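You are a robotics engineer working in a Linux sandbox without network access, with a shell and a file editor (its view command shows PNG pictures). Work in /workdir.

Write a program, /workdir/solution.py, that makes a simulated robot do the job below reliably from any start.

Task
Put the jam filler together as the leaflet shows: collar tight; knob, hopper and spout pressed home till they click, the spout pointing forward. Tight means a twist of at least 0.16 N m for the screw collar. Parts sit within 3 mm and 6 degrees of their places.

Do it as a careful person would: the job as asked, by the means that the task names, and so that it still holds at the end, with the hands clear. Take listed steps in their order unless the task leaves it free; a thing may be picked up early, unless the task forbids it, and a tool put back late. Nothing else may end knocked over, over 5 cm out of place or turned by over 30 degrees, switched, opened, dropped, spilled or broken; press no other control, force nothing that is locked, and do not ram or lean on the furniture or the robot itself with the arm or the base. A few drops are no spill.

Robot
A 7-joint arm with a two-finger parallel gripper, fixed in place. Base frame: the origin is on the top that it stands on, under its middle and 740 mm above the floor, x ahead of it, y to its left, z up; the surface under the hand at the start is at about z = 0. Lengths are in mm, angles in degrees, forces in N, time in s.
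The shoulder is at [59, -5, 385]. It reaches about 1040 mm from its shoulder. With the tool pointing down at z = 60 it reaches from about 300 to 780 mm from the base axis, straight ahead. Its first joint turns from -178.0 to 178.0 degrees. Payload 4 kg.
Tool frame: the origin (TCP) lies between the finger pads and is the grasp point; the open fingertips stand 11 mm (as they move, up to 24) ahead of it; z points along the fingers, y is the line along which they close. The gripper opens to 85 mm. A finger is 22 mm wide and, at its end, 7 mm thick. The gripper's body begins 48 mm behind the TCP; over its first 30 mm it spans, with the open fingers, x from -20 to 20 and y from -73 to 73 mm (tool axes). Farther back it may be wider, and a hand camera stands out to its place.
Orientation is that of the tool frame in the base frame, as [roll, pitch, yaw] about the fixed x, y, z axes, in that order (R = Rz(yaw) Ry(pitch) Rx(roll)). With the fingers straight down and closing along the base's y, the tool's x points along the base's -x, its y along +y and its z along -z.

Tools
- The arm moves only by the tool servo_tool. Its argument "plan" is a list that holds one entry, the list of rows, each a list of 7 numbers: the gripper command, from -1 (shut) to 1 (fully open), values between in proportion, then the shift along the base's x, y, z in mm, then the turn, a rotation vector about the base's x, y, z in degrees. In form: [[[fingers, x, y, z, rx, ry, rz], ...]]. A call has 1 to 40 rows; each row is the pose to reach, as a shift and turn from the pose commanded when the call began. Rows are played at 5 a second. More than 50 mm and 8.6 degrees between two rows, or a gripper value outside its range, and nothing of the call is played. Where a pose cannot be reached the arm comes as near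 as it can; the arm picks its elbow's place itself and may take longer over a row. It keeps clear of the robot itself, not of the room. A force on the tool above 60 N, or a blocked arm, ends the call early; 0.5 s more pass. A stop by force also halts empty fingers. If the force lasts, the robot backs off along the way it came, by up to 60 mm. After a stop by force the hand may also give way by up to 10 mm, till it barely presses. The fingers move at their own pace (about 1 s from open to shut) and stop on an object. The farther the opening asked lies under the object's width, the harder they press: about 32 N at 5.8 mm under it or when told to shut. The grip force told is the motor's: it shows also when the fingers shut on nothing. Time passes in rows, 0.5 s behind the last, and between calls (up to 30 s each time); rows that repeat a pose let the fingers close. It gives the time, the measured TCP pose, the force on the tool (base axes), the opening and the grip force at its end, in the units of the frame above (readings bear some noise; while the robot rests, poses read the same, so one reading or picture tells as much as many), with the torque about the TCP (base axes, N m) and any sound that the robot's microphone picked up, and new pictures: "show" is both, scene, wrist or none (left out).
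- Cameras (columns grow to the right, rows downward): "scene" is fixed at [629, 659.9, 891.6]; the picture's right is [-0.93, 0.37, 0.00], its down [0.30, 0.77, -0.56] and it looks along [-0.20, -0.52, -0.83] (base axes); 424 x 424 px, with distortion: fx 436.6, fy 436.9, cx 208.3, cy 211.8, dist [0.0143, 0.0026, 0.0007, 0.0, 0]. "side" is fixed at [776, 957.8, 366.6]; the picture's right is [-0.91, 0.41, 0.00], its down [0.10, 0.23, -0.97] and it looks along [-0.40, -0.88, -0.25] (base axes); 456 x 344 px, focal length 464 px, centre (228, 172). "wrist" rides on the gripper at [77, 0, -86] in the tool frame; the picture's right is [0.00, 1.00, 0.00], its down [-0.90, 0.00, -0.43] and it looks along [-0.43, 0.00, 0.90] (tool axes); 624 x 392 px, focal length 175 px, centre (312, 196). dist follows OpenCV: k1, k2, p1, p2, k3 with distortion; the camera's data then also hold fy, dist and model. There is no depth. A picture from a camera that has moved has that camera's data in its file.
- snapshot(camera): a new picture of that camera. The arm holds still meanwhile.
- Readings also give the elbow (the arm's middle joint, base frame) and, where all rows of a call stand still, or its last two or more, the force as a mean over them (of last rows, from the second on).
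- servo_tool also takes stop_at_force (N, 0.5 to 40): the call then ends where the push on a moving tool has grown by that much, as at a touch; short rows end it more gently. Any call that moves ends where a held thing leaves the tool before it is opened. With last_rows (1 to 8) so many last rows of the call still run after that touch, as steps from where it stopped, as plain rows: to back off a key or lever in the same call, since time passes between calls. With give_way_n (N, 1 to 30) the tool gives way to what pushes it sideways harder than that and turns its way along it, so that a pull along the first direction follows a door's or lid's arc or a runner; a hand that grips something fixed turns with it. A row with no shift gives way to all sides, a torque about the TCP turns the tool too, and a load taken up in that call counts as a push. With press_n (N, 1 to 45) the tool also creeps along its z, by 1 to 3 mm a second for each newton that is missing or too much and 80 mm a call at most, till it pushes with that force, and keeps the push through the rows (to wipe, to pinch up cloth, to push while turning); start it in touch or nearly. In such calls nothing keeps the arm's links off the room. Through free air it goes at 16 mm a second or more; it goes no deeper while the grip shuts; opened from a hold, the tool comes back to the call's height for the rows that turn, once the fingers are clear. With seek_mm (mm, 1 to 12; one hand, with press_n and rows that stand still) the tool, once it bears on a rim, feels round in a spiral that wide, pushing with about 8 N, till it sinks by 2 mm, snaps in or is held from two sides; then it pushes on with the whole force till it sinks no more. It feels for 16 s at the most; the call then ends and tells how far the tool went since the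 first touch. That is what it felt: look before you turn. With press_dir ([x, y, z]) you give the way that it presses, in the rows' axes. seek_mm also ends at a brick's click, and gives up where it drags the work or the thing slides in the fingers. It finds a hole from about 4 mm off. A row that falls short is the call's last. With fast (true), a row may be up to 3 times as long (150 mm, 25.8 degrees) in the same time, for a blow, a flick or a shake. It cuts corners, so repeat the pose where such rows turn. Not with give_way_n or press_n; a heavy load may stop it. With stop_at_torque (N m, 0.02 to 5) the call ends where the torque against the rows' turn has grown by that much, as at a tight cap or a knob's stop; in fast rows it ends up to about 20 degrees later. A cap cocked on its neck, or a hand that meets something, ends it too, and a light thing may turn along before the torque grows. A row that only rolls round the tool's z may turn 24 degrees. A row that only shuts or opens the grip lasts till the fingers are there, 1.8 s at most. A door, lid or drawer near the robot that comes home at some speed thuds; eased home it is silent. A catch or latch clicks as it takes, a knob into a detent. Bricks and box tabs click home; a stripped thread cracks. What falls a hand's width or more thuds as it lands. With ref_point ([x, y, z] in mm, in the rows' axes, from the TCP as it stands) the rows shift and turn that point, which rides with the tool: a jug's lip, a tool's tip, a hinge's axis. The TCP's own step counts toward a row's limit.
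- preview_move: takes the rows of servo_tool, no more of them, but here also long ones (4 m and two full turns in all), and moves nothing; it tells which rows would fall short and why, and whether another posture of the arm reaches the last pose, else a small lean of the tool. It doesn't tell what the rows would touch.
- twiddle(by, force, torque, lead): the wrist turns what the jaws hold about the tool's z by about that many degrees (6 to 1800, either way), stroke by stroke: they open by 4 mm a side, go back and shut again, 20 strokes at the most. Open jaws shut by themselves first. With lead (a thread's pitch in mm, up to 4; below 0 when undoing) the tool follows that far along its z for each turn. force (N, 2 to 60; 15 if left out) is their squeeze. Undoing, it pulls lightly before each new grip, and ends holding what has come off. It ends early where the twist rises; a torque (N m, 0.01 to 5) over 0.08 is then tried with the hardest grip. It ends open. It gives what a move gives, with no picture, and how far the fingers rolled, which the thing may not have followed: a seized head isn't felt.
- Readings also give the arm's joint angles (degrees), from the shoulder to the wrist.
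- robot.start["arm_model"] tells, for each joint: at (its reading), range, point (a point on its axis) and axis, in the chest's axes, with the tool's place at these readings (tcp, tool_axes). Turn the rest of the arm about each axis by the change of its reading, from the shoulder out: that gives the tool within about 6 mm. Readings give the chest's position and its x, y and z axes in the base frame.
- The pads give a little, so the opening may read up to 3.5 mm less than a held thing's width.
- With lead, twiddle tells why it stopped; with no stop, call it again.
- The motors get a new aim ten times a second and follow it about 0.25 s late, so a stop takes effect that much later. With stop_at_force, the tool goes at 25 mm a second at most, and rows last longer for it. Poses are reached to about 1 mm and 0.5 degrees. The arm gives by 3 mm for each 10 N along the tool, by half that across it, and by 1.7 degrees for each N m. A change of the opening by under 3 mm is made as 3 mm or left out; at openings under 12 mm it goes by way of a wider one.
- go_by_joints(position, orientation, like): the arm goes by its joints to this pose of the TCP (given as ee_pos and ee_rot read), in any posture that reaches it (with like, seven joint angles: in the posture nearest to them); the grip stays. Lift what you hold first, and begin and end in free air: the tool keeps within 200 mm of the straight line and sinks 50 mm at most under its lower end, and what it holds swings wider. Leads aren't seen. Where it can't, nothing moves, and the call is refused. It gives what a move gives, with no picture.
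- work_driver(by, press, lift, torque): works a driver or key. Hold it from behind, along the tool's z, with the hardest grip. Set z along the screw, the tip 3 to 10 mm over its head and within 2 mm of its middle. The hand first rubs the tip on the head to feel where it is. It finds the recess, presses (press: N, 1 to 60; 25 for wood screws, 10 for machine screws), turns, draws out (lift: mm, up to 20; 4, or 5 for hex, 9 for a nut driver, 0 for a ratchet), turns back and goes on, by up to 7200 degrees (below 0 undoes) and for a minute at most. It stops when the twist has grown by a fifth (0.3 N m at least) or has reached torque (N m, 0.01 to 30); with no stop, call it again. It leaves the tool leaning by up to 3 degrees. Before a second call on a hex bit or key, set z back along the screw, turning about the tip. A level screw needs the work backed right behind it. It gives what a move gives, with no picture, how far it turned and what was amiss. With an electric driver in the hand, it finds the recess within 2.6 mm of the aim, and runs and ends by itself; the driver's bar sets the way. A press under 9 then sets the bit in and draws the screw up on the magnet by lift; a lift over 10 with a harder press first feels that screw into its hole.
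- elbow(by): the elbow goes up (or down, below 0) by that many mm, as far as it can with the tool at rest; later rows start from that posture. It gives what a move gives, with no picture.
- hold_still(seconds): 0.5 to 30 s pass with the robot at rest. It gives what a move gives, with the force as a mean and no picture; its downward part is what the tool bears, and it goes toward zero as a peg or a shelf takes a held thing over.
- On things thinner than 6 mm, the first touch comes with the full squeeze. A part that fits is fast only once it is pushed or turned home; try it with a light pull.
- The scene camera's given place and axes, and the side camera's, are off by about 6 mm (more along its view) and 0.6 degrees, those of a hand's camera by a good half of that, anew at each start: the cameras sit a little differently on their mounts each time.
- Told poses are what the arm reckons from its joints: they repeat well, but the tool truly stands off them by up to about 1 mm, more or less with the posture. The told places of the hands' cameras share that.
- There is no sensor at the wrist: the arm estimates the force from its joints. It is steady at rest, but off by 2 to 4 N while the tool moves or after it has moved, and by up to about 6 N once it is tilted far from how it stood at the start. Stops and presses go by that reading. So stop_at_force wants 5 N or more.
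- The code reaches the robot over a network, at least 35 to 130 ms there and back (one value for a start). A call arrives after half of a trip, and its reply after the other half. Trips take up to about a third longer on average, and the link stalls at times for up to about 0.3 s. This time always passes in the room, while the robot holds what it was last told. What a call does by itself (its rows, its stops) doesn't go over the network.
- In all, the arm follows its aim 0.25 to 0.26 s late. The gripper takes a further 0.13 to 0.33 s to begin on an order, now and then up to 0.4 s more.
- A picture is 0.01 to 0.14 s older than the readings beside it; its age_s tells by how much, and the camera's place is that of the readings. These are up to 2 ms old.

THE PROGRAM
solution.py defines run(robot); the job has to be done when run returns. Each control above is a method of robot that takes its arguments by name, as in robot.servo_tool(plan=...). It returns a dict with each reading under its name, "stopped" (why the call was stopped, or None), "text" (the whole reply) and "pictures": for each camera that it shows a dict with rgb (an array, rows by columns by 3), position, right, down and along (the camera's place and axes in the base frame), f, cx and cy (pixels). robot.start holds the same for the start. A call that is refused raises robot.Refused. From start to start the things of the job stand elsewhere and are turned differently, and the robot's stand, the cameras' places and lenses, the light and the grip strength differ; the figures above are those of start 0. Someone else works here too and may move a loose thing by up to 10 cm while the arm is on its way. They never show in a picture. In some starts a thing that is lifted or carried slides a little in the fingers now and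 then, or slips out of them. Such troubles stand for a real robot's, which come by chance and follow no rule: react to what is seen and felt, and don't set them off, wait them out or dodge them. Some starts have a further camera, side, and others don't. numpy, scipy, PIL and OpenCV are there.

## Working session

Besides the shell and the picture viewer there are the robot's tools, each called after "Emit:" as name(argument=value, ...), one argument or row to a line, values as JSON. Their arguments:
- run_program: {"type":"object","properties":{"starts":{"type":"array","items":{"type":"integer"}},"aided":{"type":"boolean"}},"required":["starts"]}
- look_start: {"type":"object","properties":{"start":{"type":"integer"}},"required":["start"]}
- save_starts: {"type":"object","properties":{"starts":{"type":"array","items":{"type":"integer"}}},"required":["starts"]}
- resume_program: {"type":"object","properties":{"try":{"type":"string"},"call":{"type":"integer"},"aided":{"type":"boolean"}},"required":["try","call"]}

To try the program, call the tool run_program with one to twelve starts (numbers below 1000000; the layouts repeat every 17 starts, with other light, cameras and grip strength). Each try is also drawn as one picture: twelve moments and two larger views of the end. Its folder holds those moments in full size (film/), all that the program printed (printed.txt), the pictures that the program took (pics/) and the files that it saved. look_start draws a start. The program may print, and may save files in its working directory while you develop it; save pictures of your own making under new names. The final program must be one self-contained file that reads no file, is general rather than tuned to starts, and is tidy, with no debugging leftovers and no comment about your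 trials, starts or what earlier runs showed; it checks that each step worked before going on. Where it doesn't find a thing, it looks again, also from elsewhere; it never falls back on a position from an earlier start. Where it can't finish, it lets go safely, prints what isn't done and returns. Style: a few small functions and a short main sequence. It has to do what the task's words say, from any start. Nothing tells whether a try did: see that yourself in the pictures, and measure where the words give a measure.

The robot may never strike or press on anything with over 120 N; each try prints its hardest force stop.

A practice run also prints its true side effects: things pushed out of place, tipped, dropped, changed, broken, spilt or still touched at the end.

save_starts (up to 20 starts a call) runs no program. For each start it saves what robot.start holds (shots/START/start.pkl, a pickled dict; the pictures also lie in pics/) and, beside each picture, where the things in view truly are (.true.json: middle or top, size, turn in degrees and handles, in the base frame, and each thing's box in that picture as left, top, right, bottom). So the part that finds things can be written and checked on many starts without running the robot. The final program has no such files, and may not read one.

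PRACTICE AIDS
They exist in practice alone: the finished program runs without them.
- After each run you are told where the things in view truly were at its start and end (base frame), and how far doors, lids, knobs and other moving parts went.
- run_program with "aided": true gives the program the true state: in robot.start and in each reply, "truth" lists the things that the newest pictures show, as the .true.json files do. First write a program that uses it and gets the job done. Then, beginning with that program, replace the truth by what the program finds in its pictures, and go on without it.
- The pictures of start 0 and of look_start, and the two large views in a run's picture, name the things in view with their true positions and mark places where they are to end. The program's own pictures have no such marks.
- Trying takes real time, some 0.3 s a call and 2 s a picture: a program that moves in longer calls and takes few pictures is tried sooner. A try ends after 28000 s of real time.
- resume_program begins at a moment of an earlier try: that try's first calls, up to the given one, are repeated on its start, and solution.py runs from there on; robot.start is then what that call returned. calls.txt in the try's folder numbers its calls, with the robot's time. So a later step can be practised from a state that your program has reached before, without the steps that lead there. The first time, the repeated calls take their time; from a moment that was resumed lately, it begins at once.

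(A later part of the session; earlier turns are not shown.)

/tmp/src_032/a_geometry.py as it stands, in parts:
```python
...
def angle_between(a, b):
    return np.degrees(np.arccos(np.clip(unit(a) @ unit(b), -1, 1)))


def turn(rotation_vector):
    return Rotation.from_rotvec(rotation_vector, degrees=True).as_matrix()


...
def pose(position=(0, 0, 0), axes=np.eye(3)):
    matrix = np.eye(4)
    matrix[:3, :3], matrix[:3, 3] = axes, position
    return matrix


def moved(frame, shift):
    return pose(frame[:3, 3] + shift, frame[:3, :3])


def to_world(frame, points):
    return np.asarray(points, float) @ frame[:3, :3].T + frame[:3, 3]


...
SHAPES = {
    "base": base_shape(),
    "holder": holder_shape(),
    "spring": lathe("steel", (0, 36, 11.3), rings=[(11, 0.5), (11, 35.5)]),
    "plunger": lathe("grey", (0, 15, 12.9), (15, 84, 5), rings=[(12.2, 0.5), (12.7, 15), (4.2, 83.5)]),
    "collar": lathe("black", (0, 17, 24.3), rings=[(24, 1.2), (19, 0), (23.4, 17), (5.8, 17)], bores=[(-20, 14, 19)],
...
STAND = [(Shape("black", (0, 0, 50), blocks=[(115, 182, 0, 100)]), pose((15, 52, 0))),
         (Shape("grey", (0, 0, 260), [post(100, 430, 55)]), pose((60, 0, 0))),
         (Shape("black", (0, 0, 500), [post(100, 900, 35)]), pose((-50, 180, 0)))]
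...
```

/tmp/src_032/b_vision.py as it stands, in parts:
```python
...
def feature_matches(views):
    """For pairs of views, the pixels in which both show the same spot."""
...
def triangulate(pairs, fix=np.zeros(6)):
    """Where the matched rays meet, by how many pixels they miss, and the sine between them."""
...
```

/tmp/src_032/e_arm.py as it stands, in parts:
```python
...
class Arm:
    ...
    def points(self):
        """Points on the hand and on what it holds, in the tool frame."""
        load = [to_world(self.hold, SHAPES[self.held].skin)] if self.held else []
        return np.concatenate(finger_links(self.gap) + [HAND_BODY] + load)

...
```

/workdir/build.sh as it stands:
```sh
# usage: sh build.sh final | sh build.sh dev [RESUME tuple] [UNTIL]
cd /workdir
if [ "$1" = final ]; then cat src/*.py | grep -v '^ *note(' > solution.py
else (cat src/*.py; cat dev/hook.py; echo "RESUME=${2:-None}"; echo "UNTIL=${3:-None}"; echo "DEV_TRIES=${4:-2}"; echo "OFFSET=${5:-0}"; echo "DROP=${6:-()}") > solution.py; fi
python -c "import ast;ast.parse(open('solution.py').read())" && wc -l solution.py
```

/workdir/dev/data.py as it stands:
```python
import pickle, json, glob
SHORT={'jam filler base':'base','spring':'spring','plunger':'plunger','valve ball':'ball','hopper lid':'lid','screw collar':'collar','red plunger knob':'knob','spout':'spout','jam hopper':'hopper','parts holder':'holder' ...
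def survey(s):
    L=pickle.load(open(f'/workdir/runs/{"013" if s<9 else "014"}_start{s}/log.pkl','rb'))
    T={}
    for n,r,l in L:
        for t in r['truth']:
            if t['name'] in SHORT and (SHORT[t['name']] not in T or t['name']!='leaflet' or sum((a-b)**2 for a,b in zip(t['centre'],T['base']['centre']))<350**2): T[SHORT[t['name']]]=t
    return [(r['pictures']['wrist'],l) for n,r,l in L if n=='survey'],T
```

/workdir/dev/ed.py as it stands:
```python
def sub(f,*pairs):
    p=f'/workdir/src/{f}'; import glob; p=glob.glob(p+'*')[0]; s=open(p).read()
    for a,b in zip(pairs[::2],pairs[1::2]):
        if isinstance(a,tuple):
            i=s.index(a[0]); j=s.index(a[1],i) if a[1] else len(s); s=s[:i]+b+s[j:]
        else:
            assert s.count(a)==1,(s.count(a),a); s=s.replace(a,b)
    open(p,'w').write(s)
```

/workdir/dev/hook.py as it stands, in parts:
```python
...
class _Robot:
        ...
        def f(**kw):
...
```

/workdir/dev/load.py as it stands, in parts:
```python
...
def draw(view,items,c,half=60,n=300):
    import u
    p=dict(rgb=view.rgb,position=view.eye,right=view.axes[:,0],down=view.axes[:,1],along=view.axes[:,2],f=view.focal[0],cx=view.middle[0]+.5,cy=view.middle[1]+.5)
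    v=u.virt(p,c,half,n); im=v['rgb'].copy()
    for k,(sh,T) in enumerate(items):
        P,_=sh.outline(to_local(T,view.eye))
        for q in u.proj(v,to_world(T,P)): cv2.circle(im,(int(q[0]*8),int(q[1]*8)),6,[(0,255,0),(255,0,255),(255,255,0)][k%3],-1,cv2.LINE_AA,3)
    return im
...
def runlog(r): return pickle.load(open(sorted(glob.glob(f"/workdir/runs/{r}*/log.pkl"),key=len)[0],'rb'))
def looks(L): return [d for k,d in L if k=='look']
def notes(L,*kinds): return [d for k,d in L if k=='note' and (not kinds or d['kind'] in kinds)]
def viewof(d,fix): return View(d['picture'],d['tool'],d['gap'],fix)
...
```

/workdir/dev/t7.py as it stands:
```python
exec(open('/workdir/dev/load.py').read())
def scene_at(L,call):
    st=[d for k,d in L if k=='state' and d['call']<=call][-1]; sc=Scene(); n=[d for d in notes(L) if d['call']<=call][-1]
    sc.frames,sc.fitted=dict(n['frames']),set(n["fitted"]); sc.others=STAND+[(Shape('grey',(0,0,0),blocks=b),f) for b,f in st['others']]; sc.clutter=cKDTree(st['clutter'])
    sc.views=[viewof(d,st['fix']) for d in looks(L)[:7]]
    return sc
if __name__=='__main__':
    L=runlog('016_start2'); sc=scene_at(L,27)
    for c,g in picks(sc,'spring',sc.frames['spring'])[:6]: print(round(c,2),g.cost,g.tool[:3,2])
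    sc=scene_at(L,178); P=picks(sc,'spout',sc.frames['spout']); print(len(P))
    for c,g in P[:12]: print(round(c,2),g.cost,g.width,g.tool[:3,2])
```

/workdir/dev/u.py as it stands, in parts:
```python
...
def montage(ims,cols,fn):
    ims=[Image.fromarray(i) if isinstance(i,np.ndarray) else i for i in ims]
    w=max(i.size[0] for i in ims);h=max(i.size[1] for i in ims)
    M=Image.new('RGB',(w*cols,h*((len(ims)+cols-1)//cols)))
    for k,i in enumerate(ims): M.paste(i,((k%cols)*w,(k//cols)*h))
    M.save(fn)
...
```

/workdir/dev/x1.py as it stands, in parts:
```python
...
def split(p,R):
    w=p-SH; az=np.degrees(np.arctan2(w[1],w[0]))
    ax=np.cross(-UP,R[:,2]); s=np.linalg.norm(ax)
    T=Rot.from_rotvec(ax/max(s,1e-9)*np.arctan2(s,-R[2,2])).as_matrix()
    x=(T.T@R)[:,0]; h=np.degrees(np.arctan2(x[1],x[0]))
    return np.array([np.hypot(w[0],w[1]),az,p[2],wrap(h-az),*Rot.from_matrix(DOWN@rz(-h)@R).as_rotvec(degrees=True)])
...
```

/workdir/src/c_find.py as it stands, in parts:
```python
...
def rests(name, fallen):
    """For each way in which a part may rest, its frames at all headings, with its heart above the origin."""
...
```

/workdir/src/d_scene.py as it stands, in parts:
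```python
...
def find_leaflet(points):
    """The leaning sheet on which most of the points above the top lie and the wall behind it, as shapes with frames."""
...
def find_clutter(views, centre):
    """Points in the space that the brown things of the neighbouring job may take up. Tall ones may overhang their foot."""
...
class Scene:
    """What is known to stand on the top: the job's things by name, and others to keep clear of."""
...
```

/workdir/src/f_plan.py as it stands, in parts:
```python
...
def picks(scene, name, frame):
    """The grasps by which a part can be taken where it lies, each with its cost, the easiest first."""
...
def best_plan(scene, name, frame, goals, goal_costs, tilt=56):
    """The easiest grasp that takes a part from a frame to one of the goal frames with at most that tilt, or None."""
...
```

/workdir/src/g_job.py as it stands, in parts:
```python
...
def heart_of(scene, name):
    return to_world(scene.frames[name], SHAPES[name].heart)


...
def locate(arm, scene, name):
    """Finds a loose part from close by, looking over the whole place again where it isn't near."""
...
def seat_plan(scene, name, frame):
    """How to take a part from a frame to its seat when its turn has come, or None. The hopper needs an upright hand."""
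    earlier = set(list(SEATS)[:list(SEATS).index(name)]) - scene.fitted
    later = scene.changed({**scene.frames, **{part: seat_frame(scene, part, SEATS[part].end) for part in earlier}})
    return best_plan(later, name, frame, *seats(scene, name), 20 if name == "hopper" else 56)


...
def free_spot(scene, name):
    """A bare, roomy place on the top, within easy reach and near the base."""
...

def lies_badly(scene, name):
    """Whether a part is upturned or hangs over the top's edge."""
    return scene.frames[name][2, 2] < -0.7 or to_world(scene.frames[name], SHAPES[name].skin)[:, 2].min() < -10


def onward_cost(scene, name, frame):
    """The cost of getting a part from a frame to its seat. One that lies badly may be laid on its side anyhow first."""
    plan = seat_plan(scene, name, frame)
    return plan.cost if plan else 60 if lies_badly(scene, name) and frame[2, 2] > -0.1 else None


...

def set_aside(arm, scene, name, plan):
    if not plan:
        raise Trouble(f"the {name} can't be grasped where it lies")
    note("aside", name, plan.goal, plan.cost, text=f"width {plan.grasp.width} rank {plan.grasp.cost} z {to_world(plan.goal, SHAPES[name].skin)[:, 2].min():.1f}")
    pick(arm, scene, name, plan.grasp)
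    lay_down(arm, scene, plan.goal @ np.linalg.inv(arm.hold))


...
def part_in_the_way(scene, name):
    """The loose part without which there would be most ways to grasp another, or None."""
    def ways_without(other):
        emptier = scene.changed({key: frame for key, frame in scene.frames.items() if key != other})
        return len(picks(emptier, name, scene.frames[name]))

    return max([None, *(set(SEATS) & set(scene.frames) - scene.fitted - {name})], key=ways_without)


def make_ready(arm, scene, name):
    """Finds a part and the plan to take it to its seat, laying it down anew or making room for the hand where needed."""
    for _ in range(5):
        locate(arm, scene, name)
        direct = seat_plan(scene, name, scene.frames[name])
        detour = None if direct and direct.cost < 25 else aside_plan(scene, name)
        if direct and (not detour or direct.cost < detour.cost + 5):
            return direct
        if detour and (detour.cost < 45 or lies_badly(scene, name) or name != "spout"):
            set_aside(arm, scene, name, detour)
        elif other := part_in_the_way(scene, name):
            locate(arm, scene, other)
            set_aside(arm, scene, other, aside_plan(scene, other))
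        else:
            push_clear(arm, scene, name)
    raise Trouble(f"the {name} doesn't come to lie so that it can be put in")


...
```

```bash
cd /workdir; python - <<'E'
exec(open('/workdir/dev/ed.py').read())
s=open('src/g_job.py').read()
a=s.index('def lies_badly('); b=s.index('def set_aside(')
s=s[:a]+'''def onward_cost(scene, name, frame, anyhow):
    """The cost of getting a part from a frame to its seat or, if it may lie anyhow, of having few ways to grasp it there."""
    if anyhow:
        return 1000 / (len(picks(scene, name, frame)) + 25) if frame[2, 2] > -0.1 else None
    plan = seat_plan(scene, name, frame)
    return plan and plan.cost


def aside_plan(scene, name, anyhow=False):
    """How to lay a part down anew so that it can be taken to its seat, or None. The spout may be let go just above the top."""
    shape, spot, goals, costs = SHAPES[name], free_spot(scene, name), [], []
    ways = list(product(range(0, 360, 15), [0]) if shape.round else product(range(-24, 25, 12), range(0, 29, 4)))
    for frame in [moved(frame, spot) for way in rests(name, True) for frame in way[::2] if abs(frame[2, 1]) < 0.5]:
        onward = onward_cost(scene, name, frame, anyhow)
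        for spin, rise in ways if onward else ():
            goal = moved(frame @ pose(axes=turn(spin * Z)), rise * Z)
            if to_world(goal, shape.skin)[:, 2].min() > -1.5:
                goals.append(goal)
                costs.append(onward + rise / 2 + (not shape.round) * abs(spin) / 6)
    return best_plan(scene, name, scene.frames[name], np.array(goals), np.array(costs)) if goals else None


'''+s[b:]
open('src/g_job.py','w').write(s)
sub('g_','''        if detour and (detour.cost < 45 or lies_badly(scene, name) or name != "spout"):
            set_aside(arm, scene, name, detour)
        elif other := part_in_the_way(scene, name):
            locate(arm, scene, other)
            set_aside(arm, scene, other, aside_plan(scene, other))
        else:''','''        if detour and detour.cost < 45:
            set_aside(arm, scene, name, detour)
        elif other := part_in_the_way(scene, name):
            locate(arm, scene, other)
            set_aside(arm, scene, other, aside_plan(scene, other) or aside_plan(scene, other, anyhow=True))
        elif detour := detour or aside_plan(scene, name, anyhow=True):
            set_aside(arm, scene, name, detour)
        else:''',
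'''    """The loose part without which there would be most ways to grasp another, or None."""''','''    """The loose part without which there would be clearly more ways to grasp another, or None."""''',
'''        return len(picks(emptier, name, scene.frames[name]))''','''        return len(picks(emptier, name, scene.frames[name])) / (1.3 if other else 1)''')
E
cat > dev/t50.py <<'E'
exec(open('/workdir/dev/t7.py').read().split("if __name__")[0])
def show(sc,name):
    for _ in range(4):
        t=time.time(); F=sc.frames[name]; d=seat_plan(sc,name,F); print('  at',F[:3,3].round(),'z',F[:3,2].round(2),'picks',len(picks(sc,name,F)),'direct',d and round(d.cost,1),end=' ')
        if d and d.cost<25: print(); return
        p=aside_plan(sc,name); print('detour',p and round(p.cost,1),end=' ')
        if d and (not p or d.cost<p.cost+5): print(); return
        if not p or p.cost>=45:
            o=part_in_the_way(sc,name); print('in way',o,end=' ')
            if o: q=aside_plan(sc,o); print(q and round(q.cost,1)); sc.frames[o]=q.goal; continue
            p=p or aside_plan(sc,name,True); print('any',p and round(p.cost,1),end=' ')
        if not p: print('PUSH'); return
        low=to_world(p.goal,SHAPES[name].skin)[:,2].min()
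        print('w',p.grasp.width,'rank',round(p.grasp.cost,1),'tilts',angle_between((F@p.grasp.tool)[:3,2],-Z).round(),angle_between((p.goal@p.grasp.tool)[:3,2],-Z).round(),'low',low.round(1),'z',p.goal[2,3].round(),f'{time.time()-t:.0f}s'); 
        c=np.array([f for w in rests(name,True) for f in w if abs(f[2,1])<0.5]); g=c[np.abs(c[:,:3,2]-p.goal[:3,2]).sum(1).__add__(np.abs(c[:,:3,:3]-p.goal[:3,:3]).sum((1,2))/5).argmin()]
        sc.frames[name]=moved(g,to_world(p.goal,SHAPES[name].heart)*[1,1,0])
if __name__=='__main__':
  for r,call in (("030_start46",218),("032_start80",191),("032_start81",189),("032_start81",213),("027_start13",199)):
    L=runlog(r); sc=scene_at(L,call); print(r,call); show(sc,'spout')
  for r in ('033_start101','033_start107'):
    L=runlog(r); n=notes(L,'close','wider')[-1]; sc=Scene(); sc.frames=dict(n['frames']); sc.frames['hopper']=n['frame']
    V=[viewof(d,n['fix']) for d in looks(L)[:11]]; sc.views=V[:7]; pairs=feature_matches(V); points,miss,sine=triangulate(pairs)
    sc.others=STAND+find_leaflet(points[(abs(miss)<1)&(sine>0.12)]); sc.clutter=cKDTree(find_clutter(V[:7],heart_of(sc,'base'))); print(r); show(sc,'hopper')
  sc.frames['hopper']=pose((200,480,100),turn(180*Y)); print('inverted'); show(sc,'hopper')
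E
time python dev/t50.py
```

```text
030_start46 218
  at [102. 785.   8.] z [0.98 0.18 0.12] picks 0 direct None detour None in way None any None PUSH
032_start80 191
  at [106. 784.   8.] z [0.98 0.15 0.14] picks 0 direct None detour None in way None any None PUSH
032_start81 189
  at [378. 705.  11.] z [ 0.16  0.99 -0.01] picks 0 direct None detour None in way hopper 6.0
  at [378. 705.  11.] z [ 0.16  0.99 -0.01] picks 44 direct None detour None in way None any 24.0 w 23 rank 1.4 tilts 22.0 46.0 low -0.6 z 23.0 27s
  at [404. 222.  10.] z [ 0.91 -0.41  0.  ] picks 176 direct None detour 28.7 w 23 rank 1.4 tilts 10.0 10.0 low 0.3 z 11.0 18s
  at [447. 198.  10.] z [-0.81  0.59  0.  ] picks 245 direct 21.9 
032_start81 213
  at [377. 705.  10.] z [ 0.16  0.99 -0.  ] picks 41 direct None detour None in way None any 24.8 w 14 rank 2.5 tilts 15.0 43.0 low -0.6 z 23.0 26s
  at [404. 222.  10.] z [ 0.91 -0.41  0.  ] picks 176 direct None detour 28.7 w 23 rank 1.4 tilts 10.0 10.0 low 0.3 z 11.0 17s
  at [447. 198.  10.] z [-0.81  0.59  0.  ] picks 245 direct 21.9 
027_start13 199
  at [376. 704.  10.] z [ 0.16  0.99 -0.  ] picks 27 direct None detour 45.6 in way None any 45.6 w 23 rank 5.8 tilts 24.0 51.0 low 12.1 z 22.0 13s
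  at [438. 190.  10.] z [-0.5   0.87  0.  ] picks 322 direct 22.4 
033_start101
  at [109. 433.  44.] z [-0.1 -1.   0. ] picks 11 direct None detour None in way None any 24.2 w 31.5 rank 1.0 tilts 0.0 0.0 low 0.0 z 44.0 26s
  at [152. 394.  44.] z [-0.98 -0.21  0.  ] picks 25 direct None detour 22.0 w 5 rank 0.5 tilts 52.0 45.0 low 0.0 z 0.0 14s
  at [103. 384.   0.] z [0. 0. 1.] picks 71 direct 3.3 
033_start107
  at [321. 350.  44.] z [-0.49 -0.87  0.  ] picks 13 direct None detour None in way None any 22.8 w 31.5 rank 1.0 tilts 0.0 0.0 low 0.1 z 44.0 32s
  at [322. 263.  44.] z [-0.5   0.87  0.  ] picks 29 direct None detour 13.2 w 5 rank 0.5 tilts 52.0 45.0 low 0.1 z 0.0 15s
  at [297. 306.   0.] z [0. 0. 1.] picks 76 direct 3.1 
inverted
  at [200. 480. 100.] z [ 0.  0. -1.] picks 199 direct None detour None in way None any 29.4 w 31.5 rank 1.5 tilts 45.0 47.0 low 0.3 z 44.0 36s
  at [322. 263.  44.] z [-0.5   0.87  0.  ] picks 29 direct None detour 13.2 w 5 rank 0.5 tilts 52.0 45.0 low 0.1 z 0.0 16s
  at [297. 306.   0.] z [0. 0. 1.] picks 76 direct 3.1 
real	5m48.975s
user	7m25.403s
sys	0m2.411s
```

```bash
cd /workdir; sh build.sh dev None None 10; cp -r src /tmp/src_034
```

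```text
1719 solution.py
```

Emit:
run_program(
  starts=[81,98,115,132,84,102,111,114,116,122],
  aided=true,
)

```text
start 81: the program ran to its end; ended at 1010 s after 410 calls; force stops 0; side effects: none; picture: runs/034_start81/film.png
truly, at the start (base frame, mm): jam filler base middle [315.0, 483.0, 53.0], turned -88.0 degrees; spring middle [425.0, 390.0, 18.0], turned -97.0 degrees; plunger middle [437.0, 441.0, 42.0], turned 144.0 degrees; valve ball middle [134.0, 656.0, 9.0], turned 82.0 degrees; hopper lid middle [156.0, 409.0, 17.0], turned 28.0 degrees; screw collar middle [179.0, 287.0, 9.0], turned -150.0 degrees; red plunger knob middle [344.0, 272.0, 14.0], turned -49.0 degrees; spout middle [393.0, 733.0, -13.0], turned 171.0 degrees; jam hopper middle [390.0, 655.0, 60.0], turned 90.0 degrees; leaflet middle [575.0, 456.0, 133.0], turned -90.0 degrees; gingerbread chimney middle [330.0, 170.0, 20.0], turned -90.0 degrees; door gable middle [406.0, 55.0, 62.0], turned -90.0 degrees; window gable middle [448.0, 55.0, 62.0], turned -90.0 degrees; gingerbread wall middle [364.0, 55.0, 40.0], turned -90.0 degrees; gingerbread wall middle [322.0, 55.0, 40.0], turned -90.0 degrees; biscuit rack middle [385.0, 55.0, 10.0], turned -90.0 degrees
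truly, at the end (base frame, mm): jam filler base middle [315.0, 483.0, 53.0], turned -88.0 degrees; spring middle [316.0, 459.0, 63.0], turned -103.0 degrees; plunger middle [316.0, 458.0, 123.0], turned 149.0 degrees; hopper lid middle [314.0, 538.0, 155.0], turned 28.0 degrees; screw collar middle [316.0, 458.0, 102.0], turned -154.0 degrees; red plunger knob middle [316.0, 458.0, 167.0], turned -51.0 degrees; spout middle [291.0, 410.0, 74.0], turned -90.0 degrees; jam hopper middle [313.0, 538.0, 95.0], turned -110.0 degrees; leaflet middle [579.0, 456.0, 133.0], turned -89.0 degrees; parts holder middle [315.0, 655.0, 13.0], turned -90.0 degrees; gingerbread chimney middle [330.0, 170.0, 20.0], turned -90.0 degrees
The jam filler is put together.

start 98: the program ran to its end; ended at 1208 s after 491 calls; force stops 0; side effects: none; picture: runs/034_start98/film.png
truly, at the start (base frame, mm): jam filler base middle [315.0, 483.0, 53.0], turned -88.0 degrees; spring middle [425.0, 390.0, 18.0], turned -97.0 degrees; plunger middle [436.0, 441.0, 42.0], turned 144.0 degrees; valve ball middle [134.0, 656.0, 9.0], turned 82.0 degrees; hopper lid middle [156.0, 409.0, 17.0], turned 28.0 degrees; screw collar middle [179.0, 287.0, 9.0], turned -150.0 degrees; red plunger knob middle [344.0, 272.0, 14.0], turned -49.0 degrees; spout middle [393.0, 733.0, -13.0], turned 171.0 degrees; jam hopper middle [390.0, 655.0, 60.0], turned 90.0 degrees
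truly, at the end (base frame, mm): jam filler base middle [315.0, 483.0, 53.0], turned -88.0 degrees; spring middle [314.0, 458.0, 63.0], turned -98.0 degrees; plunger middle [315.0, 458.0, 123.0], turned 147.0 degrees; valve ball middle [312.0, 539.0, 35.0], turned -110.0 degrees; hopper lid middle [313.0, 539.0, 155.0], turned 26.0 degrees; screw collar middle [315.0, 458.0, 102.0], turned -144.0 degrees; red plunger knob middle [315.0, 458.0, 167.0], turned -46.0 degrees; spout middle [290.0, 410.0, 74.0], turned -89.0 degrees; jam hopper middle [313.0, 538.0, 95.0], turned -101.0 degrees; leaflet middle [579.0, 457.0, 133.0], turned -89.0 degrees; parts holder middle [315.0, 655.0, 13.0], turned -90.0 degrees; gingerbread chimney middle [330.0, 170.0, 20.0], turned -90.0 degrees
spout: the spout left the fingers
The jam filler is put together.

start 115: the program ran to its end; ended at 1092 s after 468 calls; force stops 0; side effects: none; picture: runs/034_start115/film.png
truly, at the start (base frame, mm): jam filler base middle [315.0, 483.0, 53.0], turned -88.0 degrees; spring middle [425.0, 390.0, 18.0], turned -97.0 degrees; plunger middle [436.0, 441.0, 42.0], turned 144.0 degrees; valve ball middle [134.0, 656.0, 9.0], turned 82.0 degrees; hopper lid middle [156.0, 409.0, 17.0], turned 28.0 degrees; screw collar middle [179.0, 287.0, 9.0], turned -150.0 degrees; red plunger knob middle [344.0, 272.0, 14.0], turned -49.0 degrees; spout middle [393.0, 733.0, -13.0], turned 171.0 degrees; jam hopper middle [390.0, 655.0, 60.0], turned 90.0 degrees; gingerbread chimney middle [330.0, 170.0, 20.0], turned -90.0 degrees; gingerbread roof middle [215.0, 134.0, 10.0], turned -90.0 degrees; gingerbread wall middle [322.0, 55.0, 40.0], turned -90.0 degrees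; parts holder middle [315.0, 655.0, 13.0], turned -90.0 degrees; leaflet middle [575.0, 456.0, 133.0], turned -90.0 degrees; gingerbread wall middle [364.0, 55.0, 40.0], turned -90.0 degrees; door gable middle [406.0, 55.0, 62.0], turned -90.0 degrees
truly, at the end (base frame, mm): jam filler base middle [314.0, 483.0, 53.0], turned -88.0 degrees; spring middle [316.0, 457.0, 63.0], turned -105.0 degrees; plunger middle [315.0, 458.0, 123.0], turned 142.0 degrees; hopper lid middle [313.0, 539.0, 155.0], turned 30.0 degrees; screw collar middle [315.0, 458.0, 102.0], turned -155.0 degrees; red plunger knob middle [315.0, 458.0, 167.0], turned -53.0 degrees; spout middle [290.0, 410.0, 74.0], turned -89.0 degrees; jam hopper middle [313.0, 538.0, 95.0], turned -110.0 degrees; leaflet middle [575.0, 456.0, 133.0], turned -90.0 degrees; parts holder middle [314.0, 655.0, 13.0], turned -90.0 degrees; gingerbread chimney middle [330.0, 170.0, 20.0], turned -90.0 degrees
plunger: the plunger doesn't sit in its place
plunger: the plunger left the fingers
The jam filler is put together.

start 132: the program ran to its end; ended at 1181 s after 500 calls; force stops 0; side effects: none; picture: runs/034_start132/film.png
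truly, at the start (base frame, mm): jam filler base middle [315.0, 483.0, 53.0], turned -88.0 degrees; spring middle [425.0, 390.0, 18.0], turned -97.0 degrees; plunger middle [437.0, 441.0, 42.0], turned 144.0 degrees; valve ball middle [134.0, 656.0, 9.0], turned 82.0 degrees; hopper lid middle [156.0, 409.0, 17.0], turned 28.0 degrees; screw collar middle [179.0, 287.0, 9.0], turned -150.0 degrees; red plunger knob middle [344.0, 272.0, 14.0], turned -49.0 degrees; spout middle [393.0, 733.0, -13.0], turned 171.0 degrees; jam hopper middle [390.0, 655.0, 60.0], turned 90.0 degrees; parts holder middle [315.0, 655.0, 13.0], turned -90.0 degrees; leaflet middle [575.0, 456.0, 133.0], turned -90.0 degrees
truly, at the end (base frame, mm): jam filler base middle [315.0, 483.0, 53.0], turned -88.0 degrees; spring middle [314.0, 459.0, 63.0], turned -102.0 degrees; plunger middle [315.0, 458.0, 123.0], turned -36.0 degrees; hopper lid middle [314.0, 538.0, 155.0], turned 27.0 degrees; screw collar middle [315.0, 458.0, 102.0], turned -135.0 degrees; red plunger knob middle [315.0, 458.0, 167.0], turned -49.0 degrees; spout middle [290.0, 409.0, 74.0], turned -88.0 degrees; jam hopper middle [313.0, 538.0, 95.0], turned -92.0 degrees; leaflet middle [575.0, 456.0, 133.0], turned -90.0 degrees; parts holder middle [314.0, 654.0, 13.0], turned -90.0 degrees; gingerbread chimney middle [330.0, 170.0, 20.0], turned -90.0 degrees
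plunger: the plunger left the fingers
plunger: the plunger left the fingers
collar: the collar isn't where it was
The jam filler is put together.

start 84: the program ran to its end; ended at 957 s after 427 calls; force stops 0; side effects: none; picture: runs/034_start84/film.png
truly, at the start (base frame, mm): jam filler base middle [344.0, 555.0, 53.0], turned -93.0 degrees; spring middle [440.0, 426.0, 18.0], turned -52.0 degrees; plunger middle [186.0, 474.0, 42.0], turned 86.0 degrees; valve ball middle [193.0, 680.0, 9.0], turned -146.0 degrees; hopper lid middle [206.0, 580.0, 17.0], turned 97.0 degrees; screw collar middle [242.0, 398.0, 9.0], turned 23.0 degrees; red plunger knob middle [117.0, 682.0, 14.0], turned -10.0 degrees; spout middle [193.0, 811.0, 7.0], turned -65.0 degrees; jam hopper middle [413.0, 763.0, 60.0], turned 97.0 degrees; gingerbread roof middle [215.0, 234.0, 10.0], turned -90.0 degrees; gingerbread chimney middle [330.0, 270.0, 20.0], turned -90.0 degrees
truly, at the end (base frame, mm): jam filler base middle [344.0, 555.0, 53.0], turned -93.0 degrees; plunger middle [343.0, 530.0, 123.0], turned 80.0 degrees; hopper lid middle [347.0, 610.0, 155.0], turned 90.0 degrees; screw collar middle [343.0, 530.0, 102.0], turned 31.0 degrees; red plunger knob middle [343.0, 530.0, 167.0], turned -19.0 degrees; spout middle [314.0, 484.0, 74.0], turned -94.0 degrees; jam hopper middle [347.0, 610.0, 95.0], turned 176.0 degrees; leaflet middle [587.0, 518.0, 133.0], turned -89.0 degrees; parts holder middle [338.0, 755.0, 13.0], turned -83.0 degrees; gingerbread chimney middle [330.0, 270.0, 20.0], turned -90.0 degrees; gingerbread roof middle [215.0, 234.0, 10.0], turned -90.0 degrees; door gable middle [406.0, 155.0, 62.0], turned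 -90.0 degrees; gingerbread wall middle [364.0, 155.0, 40.0], turned -90.0 degrees
spring: the spring left the fingers
The jam filler is put together.

start 102: the program ran to its end; ended at 922 s after 394 calls; force stops 0; side effects: none; picture: runs/034_start102/film.png
truly, at the start (base frame, mm): jam filler base middle [541.0, 83.0, 53.0], turned -134.0 degrees; spring middle [343.0, -83.0, 18.0], turned 155.0 degrees; plunger middle [571.0, -39.0, 42.0], turned -93.0 degrees; valve ball middle [359.0, 173.0, 9.0], turned 83.0 degrees; hopper lid middle [444.0, 287.0, 17.0], turned 15.0 degrees; screw collar middle [409.0, -177.0, 9.0], turned 79.0 degrees; red plunger knob middle [351.0, 31.0, 14.0], turned -23.0 degrees; spout middle [642.0, 298.0, 7.0], turned 30.0 degrees; jam hopper middle [730.0, 144.0, 60.0], turned 57.0 degrees; parts holder middle [642.0, 209.0, 13.0], turned -137.0 degrees
truly, at the end (base frame, mm): jam filler base middle [541.0, 83.0, 53.0], turned -134.0 degrees; spring middle [524.0, 66.0, 63.0], turned 170.0 degrees; plunger middle [524.0, 65.0, 123.0], turned -97.0 degrees; valve ball middle [578.0, 123.0, 35.0], turned 80.0 degrees; hopper lid middle [580.0, 123.0, 155.0], turned 16.0 degrees; screw collar middle [524.0, 65.0, 102.0], turned 87.0 degrees; red plunger knob middle [524.0, 65.0, 167.0], turned -21.0 degrees; spout middle [472.0, 49.0, 74.0], turned -135.0 degrees; jam hopper middle [579.0, 123.0, 95.0], turned 40.0 degrees; parts holder middle [639.0, 208.0, 13.0], turned -136.0 degrees; leaflet middle [698.0, -130.0, 133.0], turned -137.0 degrees
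spout: the spout left the fingers
spout: the spout left the fingers
The jam filler is put together.

start 111: the program ran to its end; ended at 897 s after 410 calls; force stops 0; side effects: none; picture: runs/034_start111/film.png
truly, at the start (base frame, mm): jam filler base middle [586.0, -377.0, 53.0], turned 165.0 degrees; spring middle [372.0, -447.0, 18.0], turned 97.0 degrees; plunger middle [425.0, -189.0, 42.0], turned -94.0 degrees; valve ball middle [535.0, -257.0, 9.0], turned 176.0 degrees; hopper lid middle [652.0, -159.0, 17.0], turned -84.0 degrees; screw collar middle [535.0, -146.0, 9.0], turned -47.0 degrees; red plunger knob middle [395.0, -249.0, 14.0], turned -35.0 degrees; spout middle [738.0, -147.0, 8.0], turned -152.0 degrees; jam hopper middle [796.0, -269.0, 60.0], turned -77.0 degrees; gingerbread chimney middle [270.0, -330.0, 20.0], turned 180.0 degrees; door gable middle [155.0, -406.0, 62.0], turned 180.0 degrees; window gable middle [155.0, -448.0, 62.0], turned 180.0 degrees; gingerbread wall middle [155.0, -364.0, 40.0], turned 180.0 degrees; leaflet middle [539.0, -584.0, 133.0], turned -180.0 degrees; gingerbread wall middle [155.0, -322.0, 40.0], turned 180.0 degrees; biscuit rack middle [155.0, -385.0, 10.0], turned 180.0 degrees
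truly, at the end (base frame, mm): jam filler base middle [586.0, -377.0, 53.0], turned 165.0 degrees; spring middle [563.0, -371.0, 63.0], turned 107.0 degrees; plunger middle [562.0, -371.0, 123.0], turned -89.0 degrees; valve ball middle [641.0, -392.0, 35.0], turned 170.0 degrees; hopper lid middle [640.0, -392.0, 155.0], turned -90.0 degrees; screw collar middle [562.0, -371.0, 102.0], turned -53.0 degrees; red plunger knob middle [562.0, -371.0, 167.0], turned -27.0 degrees; spout middle [522.0, -334.0, 74.0], turned 165.0 degrees; jam hopper middle [640.0, -391.0, 95.0], turned 166.0 degrees; leaflet middle [539.0, -584.0, 133.0], turned -180.0 degrees; parts holder middle [773.0, -251.0, 13.0], turned -169.0 degrees; gingerbread chimney middle [270.0, -330.0, 20.0], turned 180.0 degrees
spout: the spout left the fingers
The jam filler is put together.

start 114: the program ran to its end; ended at 1248 s after 466 calls; force stops 0; side effects: none; picture: runs/034_start114/film.png
truly, at the start (base frame, mm): jam filler base middle [298.0, 623.0, 53.0], turned -87.0 degrees; spring middle [140.0, 492.0, 18.0], turned -38.0 degrees; plunger middle [235.0, 460.0, 42.0], turned -55.0 degrees; valve ball middle [122.0, 729.0, 9.0], turned 85.0 degrees; hopper lid middle [83.0, 593.0, 17.0], turned 120.0 degrees; screw collar middle [299.0, 434.0, 9.0], turned 12.0 degrees; red plunger knob middle [382.0, 465.0, 14.0], turned -58.0 degrees; spout middle [131.0, 815.0, 11.0], turned 175.0 degrees; jam hopper middle [275.0, 792.0, 60.0], turned 174.0 degrees; gingerbread chimney middle [280.0, 320.0, 20.0], turned -90.0 degrees; gingerbread roof middle [165.0, 284.0, 10.0], turned -90.0 degrees; gingerbread wall middle [272.0, 205.0, 40.0], turned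 -90.0 degrees; gingerbread wall middle [314.0, 205.0, 40.0], turned -90.0 degrees; door gable middle [356.0, 205.0, 62.0], turned -90.0 degrees; gingerbread roof middle [165.0, 172.0, 10.0], turned -90.0 degrees; window gable middle [398.0, 205.0, 62.0], turned -90.0 degrees
truly, at the end (base frame, mm): jam filler base middle [298.0, 623.0, 53.0], turned -87.0 degrees; spring middle [298.0, 598.0, 63.0], turned -42.0 degrees; plunger middle [299.0, 598.0, 123.0], turned -60.0 degrees; valve ball middle [297.0, 678.0, 35.0], turned -171.0 degrees; hopper lid middle [295.0, 678.0, 155.0], turned 101.0 degrees; screw collar middle [299.0, 598.0, 102.0], turned 7.0 degrees; red plunger knob middle [299.0, 598.0, 167.0], turned -64.0 degrees; spout middle [275.0, 549.0, 74.0], turned -88.0 degrees; jam hopper middle [296.0, 678.0, 95.0], turned 81.0 degrees; leaflet middle [537.0, 574.0, 133.0], turned -91.0 degrees; parts holder middle [264.0, 805.0, 13.0], turned -90.0 degrees; gingerbread chimney middle [280.0, 320.0, 20.0], turned -90.0 degrees; gingerbread roof middle [165.0, 284.0, 10.0], turned -90.0 degrees
spout: the spout can't be got at where it lies
spout: the fingers closed to 35.9 mm on the spout
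spout: the spout can't be got at where it lies
spout: the spout can't be got at where it lies
spout: the spout can't be got at where it lies
spout: the spout can't be got at where it lies
The jam filler is put together.

start 116: the program ran to its end; ended at 788 s after 362 calls; force stops 0; side effects: none; picture: runs/034_start116/film.png
truly, at the start (base frame, mm): jam filler base middle [340.0, 375.0, 53.0], turned -90.0 degrees; spring middle [83.0, 312.0, 18.0], turned -13.0 degrees; plunger middle [191.0, 199.0, 42.0], turned -18.0 degrees; valve ball middle [277.0, 513.0, 9.0], turned -38.0 degrees; hopper lid middle [149.0, 412.0, 17.0], turned 76.0 degrees; screw collar middle [215.0, 301.0, 9.0], turned 12.0 degrees; red plunger knob middle [332.0, 198.0, 14.0], turned 81.0 degrees; spout middle [107.0, 544.0, 10.0], turned 129.0 degrees; jam hopper middle [344.0, 596.0, 60.0], turned 95.0 degrees; leaflet middle [548.0, 376.0, 133.0], turned -80.0 degrees; gingerbread chimney middle [330.0, 70.0, 20.0], turned -90.0 degrees; window gable middle [448.0, -45.0, 62.0], turned -90.0 degrees; door gable middle [406.0, -45.0, 62.0], turned -90.0 degrees
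truly, at the end (base frame, mm): jam filler base middle [340.0, 375.0, 53.0], turned -90.0 degrees; plunger middle [340.0, 350.0, 123.0], turned -10.0 degrees; valve ball middle [341.0, 431.0, 35.0], turned -8.0 degrees; hopper lid middle [340.0, 431.0, 155.0], turned 75.0 degrees; screw collar middle [340.0, 350.0, 102.0], turned -3.0 degrees; red plunger knob middle [340.0, 350.0, 167.0], turned 76.0 degrees; spout middle [314.0, 303.0, 74.0], turned -93.0 degrees; jam hopper middle [340.0, 430.0, 95.0], turned 65.0 degrees; leaflet middle [548.0, 376.0, 133.0], turned -80.0 degrees; parts holder middle [269.0, 589.0, 13.0], turned -85.0 degrees; gingerbread chimney middle [330.0, 70.0, 20.0], turned -90.0 degrees
knob: the knob isn't where it was
The jam filler is put together.

start 122: the program ran to its end; ended at 747 s after 332 calls; force stops 0; side effects: none; picture: runs/034_start122/film.png
truly, at the start (base frame, mm): jam filler base middle [321.0, -352.0, 53.0], turned -177.0 degrees; spring middle [287.0, -238.0, 18.0], turned 162.0 degrees; plunger middle [127.0, -281.0, 42.0], turned -139.0 degrees; valve ball middle [568.0, -302.0, 9.0], turned -67.0 degrees; hopper lid middle [391.0, -195.0, 17.0], turned 171.0 degrees; screw collar middle [183.0, -173.0, 9.0], turned -147.0 degrees; red plunger knob middle [271.0, -141.0, 14.0], turned 4.0 degrees; spout middle [318.0, -440.0, 12.0], turned -91.0 degrees; jam hopper middle [505.0, -390.0, 60.0], turned 0.0 degrees; parts holder middle [505.0, -315.0, 13.0], turned -180.0 degrees; leaflet middle [318.0, -586.0, 133.0], turned -179.0 degrees
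truly, at the end (base frame, mm): jam filler base middle [321.0, -352.0, 53.0], turned -177.0 degrees; spring middle [298.0, -354.0, 63.0], turned 174.0 degrees; plunger middle [297.0, -353.0, 123.0], turned -116.0 degrees; valve ball middle [377.0, -348.0, 35.0], turned -29.0 degrees; hopper lid middle [377.0, -348.0, 155.0], turned 174.0 degrees; screw collar middle [297.0, -353.0, 102.0], turned -147.0 degrees; red plunger knob middle [297.0, -353.0, 167.0], turned 2.0 degrees; spout middle [246.0, -330.0, 74.0], turned -175.0 degrees; jam hopper middle [376.0, -348.0, 95.0], turned 4.0 degrees; leaflet middle [318.0, -586.0, 133.0], turned -179.0 degrees; parts holder middle [505.0, -313.0, 13.0], turned 180.0 degrees; gingerbread chimney middle [20.0, -330.0, 20.0], turned 180.0 degrees
The jam filler is put together.
```

```bash
cd /workdir; grep -n -E "spout|\*" runs/034_start114/trace.txt | cut -c1-150 | head -50; echo; sed -n '/install plunger/,/install collar/p' runs/034_start115/trace.txt | cut -c1-170
```

```text
10: 15 181s survey spout 0.23 err [-0.4 -2.7 -2. ] tilt 74/81 yaw -23.8 
13:--- 23 lay_out spout
14: 29 282s close spout 0.21 err [-1.4 -0.5  0.6] tilt 82/81 yaw 7.3 
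71:172      * ['heard: snap'] None [300.5, 600.5, 205.2] 0.0
75:--- 177 install spout
76:183 840s close spout 0.20 err [-1.3 -0.2  0.7] tilt 82/81 yaw 7.5 
77:183 875s push spout -47.27  [-89.  33.   0.] (2, 60, 0, 90, 15)
78:196 937s close spout 0.15 err [ 1.  -1.1  0.4] tilt 88/90 yaw 8.6 
79:spout: the spout can't be got at where it lies
80:204 1023s close spout 0.14 err [-0.1  0.6  0.9] tilt 91/90 yaw -6.4 
81:204 1043s aside spout 30.51  width 58 rank 7.0 z 0.2
82:207 1064s hover spout 0.26 err [1.  0.9 0.9] tilt 91/90 yaw -7.8 d [1.1 0.4 0. ] 
83:spout: the fingers closed to 35.9 mm on the spout
84:221 1102s close spout 0.09 err [ 0.7 -6.2 -1.8] tilt 89/90 yaw 123.4 
85:221 1123s wider spout 0.09 err [ 0.7 -6.2 -1.8] tilt 89/90 yaw 123.4 
86:spout: the spout can't be got at where it lies
87:229 1220s close spout 0.10 err [ 0.1 -5.8 -2.9] tilt 91/90 yaw -24.2 
88:229 1236s wider spout 0.10 err [ 0.1 -5.8 -3. ] tilt 91/90 yaw -22.0 
89:spout: the spout can't be got at where it lies
90:237 1336s close spout 0.10 err [-0.1 -5.9 -3.2] tilt 90/90 yaw -3.5 
91:237 1342s wider spout 0.10 err [-0.1 -5.9 -3.2] tilt 90/90 yaw -3.5 
92:spout: the spout can't be got at where it lies
93:245 1418s close spout 0.10 err [-0.  -5.7 -3.5] tilt 91/90 yaw -19.5 
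94:245 1424s wider spout 0.10 err [ 0.  -5.6 -3.5] tilt 91/90 yaw -18.9 
95:spout: the spout can't be got at where it lies
96:253 1490s close spout 0.09 err [-0.6 -1.1  0.8] tilt 90/90 yaw -3.0 
97:253 1496s wider spout 0.09 err [-0.6 -1.1  0.8] tilt 90/90 yaw -3.0 
98:253 1513s aside spout 26.33  width 14 rank 4.0 z 0.2
99:256 1537s hover spout 0.30 err [ 0.2 -1.3  0.8] tilt 90/90 yaw -4.5 d [ 0.8 -0.2  0. ] 
100:274 1587s close spout 0.21 err [-0.5 -0.3  0.4] tilt 89/90 yaw 11.1 
101:274 1589s plan spout 14.63  tilt 38 width 23 rank 4.4
102:277 1601s hover spout 0.36 err [-0.  -0.6  0.4] tilt 89/90 yaw 10.0 d [ 0.5 -0.3  0. ] 
103:287 1624s held spout 0.26 err [-0.7 -0.7 -0.3] tilt 0/2 yaw 0.6 d [ 0.1 -0.9 -0.1] 22.9
105:289 1629s held spout 0.28 err [-0.4 -0.9 -0.8] tilt 0/2 yaw 0.2 d [ 0.   0.  -0.1] 22.9
107:292 1638s lower spout -5.31  False [ 0.  -0.4] [-0.2, 0.2, 3.1]
109:298 1651s seated spout 0.26 err [ 0.5 -1.  -1.5] tilt 3/4 yaw -0.2 d [-0.2  0.2 -0.8] paint 0.30
110:298 1651s turn spout -2.86  2 of 2
113:316 1689s seated spout 0.29 err [-0.4 -1.6 -1.7] tilt 2/4 yaw 2.0 d [-1.4  0.8 -1.1] paint 0.43
114:316 1689s turn spout 0.00  2 of 2
117:332 1722s seated spout 0.27 err [-0.3 -2.3 -1.5] tilt 2/4 yaw 1.8 d [-1.1  0.6 -1. ] paint 0.40
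119:341      * ['heard: snap'] None [300.3, 549.6, 122.9] 0.0
120:341 1745s push spout 24.00  True [-2.7, -6.3, 23.8] [ -1.8   3.3 -11.5]
122:346 1758s seated spout 0.25 err [-0.4 -1.4  0.5] tilt 2/0 yaw 0.7 d [-0.3  0.5  1. ] paint 0.44
151:431      * ['heard: snap'] None [294.8, 678.5, 113.3] 0.0

--- 57 install plunger
 61 461s close plunger 0.33 err [-1.9  1.2  0. ] tilt 0/0 
 61 463s plan plunger 2.74  tilt 0 width 10 rank 0.0
 64 468s hover plunger 0.40 err [-1.4  1.1  0. ] tilt 0/0 d [ 0.5 -0.1  0. ] 
 70      * ['heard: thud'] stopped in row 12: the held thing left the tool; the commanded pose is now the measured one [313.0, 459.6, 246.6] 0.0
 76 493s refit base 0.48 err [-2.5  0.6  0.2] tilt 0/0 yaw -0.4 sight 1.49
 76 493s seated plunger 0.17 err [-123.4   -1.4  120. ] tilt 0/92 d [ 0.4 -0.   7.3] paint 0.74
 82 508s refit base 0.45 err [-2.4  0.6  0.3] tilt 0/0 yaw -0.4 sight 2.39
 82 508s seated plunger 0.11 err [-123.4   -1.8  119.2] tilt 0/92 d [ 0.3 -0.4  6.4] paint 0.94
plunger: the plunger doesn't sit in its place
 88 521s close plunger 0.01 err [-143.9  -32.7   75. ] tilt 0/92 
 88 522s wider plunger 0.22 err [16.4 -0.8 -1.2] tilt 96/92 
 92 535s close plunger 0.21 err [-3.8  3.2 -1.2] tilt 96/92 
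 92 536s wider plunger 0.21 err [-3.8  3.2 -1.2] tilt 96/92 
 92 539s aside plunger 19.13  width 25.6 rank 1.5 z 0.8
 95 546s hover plunger 0.25 err [-2.5  2.5 -1.2] tilt 96/92 d [ 1.3 -0.7  0. ] 
104      * [] stopped in row 6: the held thing left the tool; the commanded pose is now the measured one [399.5, 460.2, 163.4] 0.0
plunger: the plunger left the fingers
110 572s close plunger 0.10 err [ 8.   8.7 -7.2] tilt 96/107 
110 573s wider plunger 0.13 err [-47.7 -72.1  -7.2] tilt 96/107 
110 575s wider plunger 0.27 err [-2.   0.1  1.6] tilt 106/107 anyhow
114 589s close plunger 0.18 err [-2.   0.4 -7.2] tilt 96/107 
114 590s wider plunger 0.18 err [-2.   0.4 -7.2] tilt 96/107 
114 590s wider plunger 0.34 err [-2.4  0.7  0.9] tilt 107/107 anyhow
114 594s aside plunger 18.55  width 10 rank 1.0 z 0.8
117 602s hover plunger 0.36 err [-1.8 -0.2  0.9] tilt 107/107 d [ 0.6 -0.9  0. ] 
133 643s close plunger 0.19 err [-0.8  3.2  0.8] tilt 96/96 
133 643s wider plunger 0.19 err [-0.8  3.2  0.8] tilt 96/96 
133 644s plan plunger 11.10  tilt 45 width 10 rank 1.0
136 652s hover plunger 0.29 err [-1.   0.8  0.8] tilt 96/96 d [-0.2 -2.4  0. ] 
146 673s held plunger 0.30 err [-0.2  0.4 -2.2] tilt 0/0 d [0.2 0.1 0.2] 10.1
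146 674s refit base 0.34 err [-3.   0.6  0.1] tilt 0/0 yaw -0.4 sight 0.59
148 678s held plunger 0.27 err [-0.2 -0.1 -1.2] tilt 0/1 d [ 0.2 -0.1  0.2] 10.1
148 678s refit base 0.32 err [-3.3  0.5  0.1] tilt 0/0 yaw -0.4 sight 0.60
153 687s lower plunger -1.46  False [ 1.2 -0.5] [3.7, -0.1, -1.4]
159 701s refit base 0.48 err [-3.   0.4  0.1] tilt 0/0 yaw -0.4 sight 1.49
159 701s seated plunger 0.21 err [-1.   1.5  2. ] tilt 0/0 d [1.3 0.1 1.4] paint 0.95
--- 159 install collar
```

```bash
cd /workdir; cat dev/t30.py; python dev/t30.py 'runs/034*' 2>&1 | tail -20
```

```text
# real slips: where and how
exec(open('/workdir/dev/load.py').read())
n=0
for r in sorted(glob.glob('/workdir/runs/'+sys.argv[1])):
    try: L=pickle.load(open(r+'/log.pkl','rb'))
    except Exception: continue
    n+=1; last=None; k0=None
    for i,(k,d) in enumerate(L):
        if k=='note' and d['kind'] in('plan','aside'): plan=d
        if k=='note' and d['kind']=='hover': k0=i
        if k=='move' and 'left the tool' in (d['reply']['stopped'] or ''):
            mv=[e for kk,e in L[k0:i+1] if kk=='move']; g=[e for e in mv if e['reply']['grip_force']>10]; 
            g=g[0] if g else mv[0]
            t=[e for kk,e in L[i:] if kk=='note' and e['kind']=='close']; nm=plan['name']; t=t[0]['truth'][nm] if t else None
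            print(r[-12:],nm,plan['kind'],'gap',g['reply']['finger_gap'],'moved',(np.array(d['reply']['ee_pos'])-g['reply']['ee_pos']).round(),'after',round(d['reply']['clock']-g['reply']['clock'],1),'s; lands tilt',t and t['tilt'],'away',t and np.hypot(*(np.array(t['centre'])-d['reply']['ee_pos'])[:2]).round())
print(n,'runs')
0 runs
```

```bash
cd /workdir; python dev/t30.py '034*' 2>&1 | tail -20; cat > dev/t51.py <<'E'
exec(open('/workdir/dev/load.py').read())
L=runlog('034_start114'); ims=[]
for call in (183,196,204,221,237,253):
    n=[n for n in notes(L,'close','wider') if n['call']==call][-1]; t=n['truth']['spout']; print(call,n['frame'][:3,3].round(),n['frame'][2,:3].round(2),t['centre'],t['yaw'],t['tilt'])
    for d in [d for d in looks(L) if d['call']<=call][-3:-1]:
        ims.append(draw(viewof(d,n['fix']),[(SHAPES['spout'],n['frame'])],np.array(t['centre']),70,300))
montage(ims,4,'/workdir/v/m51.png')
E
python dev/t51.py
```

```text
034_start102 spout aside gap 13.9 moved [-138.    4.   72.] after 5.8 s; lands tilt 104 away 108.0
034_start102 spout aside gap 22.8 moved [ 0.  0. 32.] after 2.8 s; lands tilt 105 away 31.0
034_start111 spout aside gap 13.9 moved [-0.  0. 32.] after 2.8 s; lands tilt 105 away 40.0
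034_start115 plunger plan gap 10.1 moved [-122.   18.  161.] after 5.7 s; lands tilt 92 away 124.0
034_start115 plunger aside gap 25.9 moved [ -1.   0. 132.] after 4.5 s; lands tilt 107 away 10.0
034_start132 plunger plan gap 10.0 moved [-71.  14. 160.] after 5.3 s; lands tilt 96 away 104.0
034_start132 plunger aside gap 25.6 moved [-347.   80.   93.] after 8.4 s; lands tilt 96 away 55.0
/034_start84 spring plan gap 22.3 moved [-71.  80. 160.] after 5.7 s; lands tilt 90 away 64.0
/034_start98 spout plan gap 23.2 moved [ -0.  -0. 115.] after 4.4 s; lands tilt 113 away 39.0
10 runs
183 [106. 783.   8.] [0.99 0.02 0.14] [131.0, 815.0, 11.0] 175.0 81
196 [ 67. 830.  11.] [0.99 0.15 0.03] [104.0, 840.0, 7.0] 63.0 90
204 [ 66. 830.  11.] [ 1.    0.1  -0.01] [104.0, 840.0, 7.0] 63.0 90
221 [ 78. 820.   4.] [ 1.   -0.01  0.01] [105.0, 854.0, 7.0] 93.0 90
237 [ 77. 819.   5.] [ 1.    0.05 -0.  ] [105.0, 854.0, 7.0] 93.0 90
253 [ 77. 824.  12.] [ 0.99  0.14 -0.01] [105.0, 854.0, 7.0] 93.0 90
```

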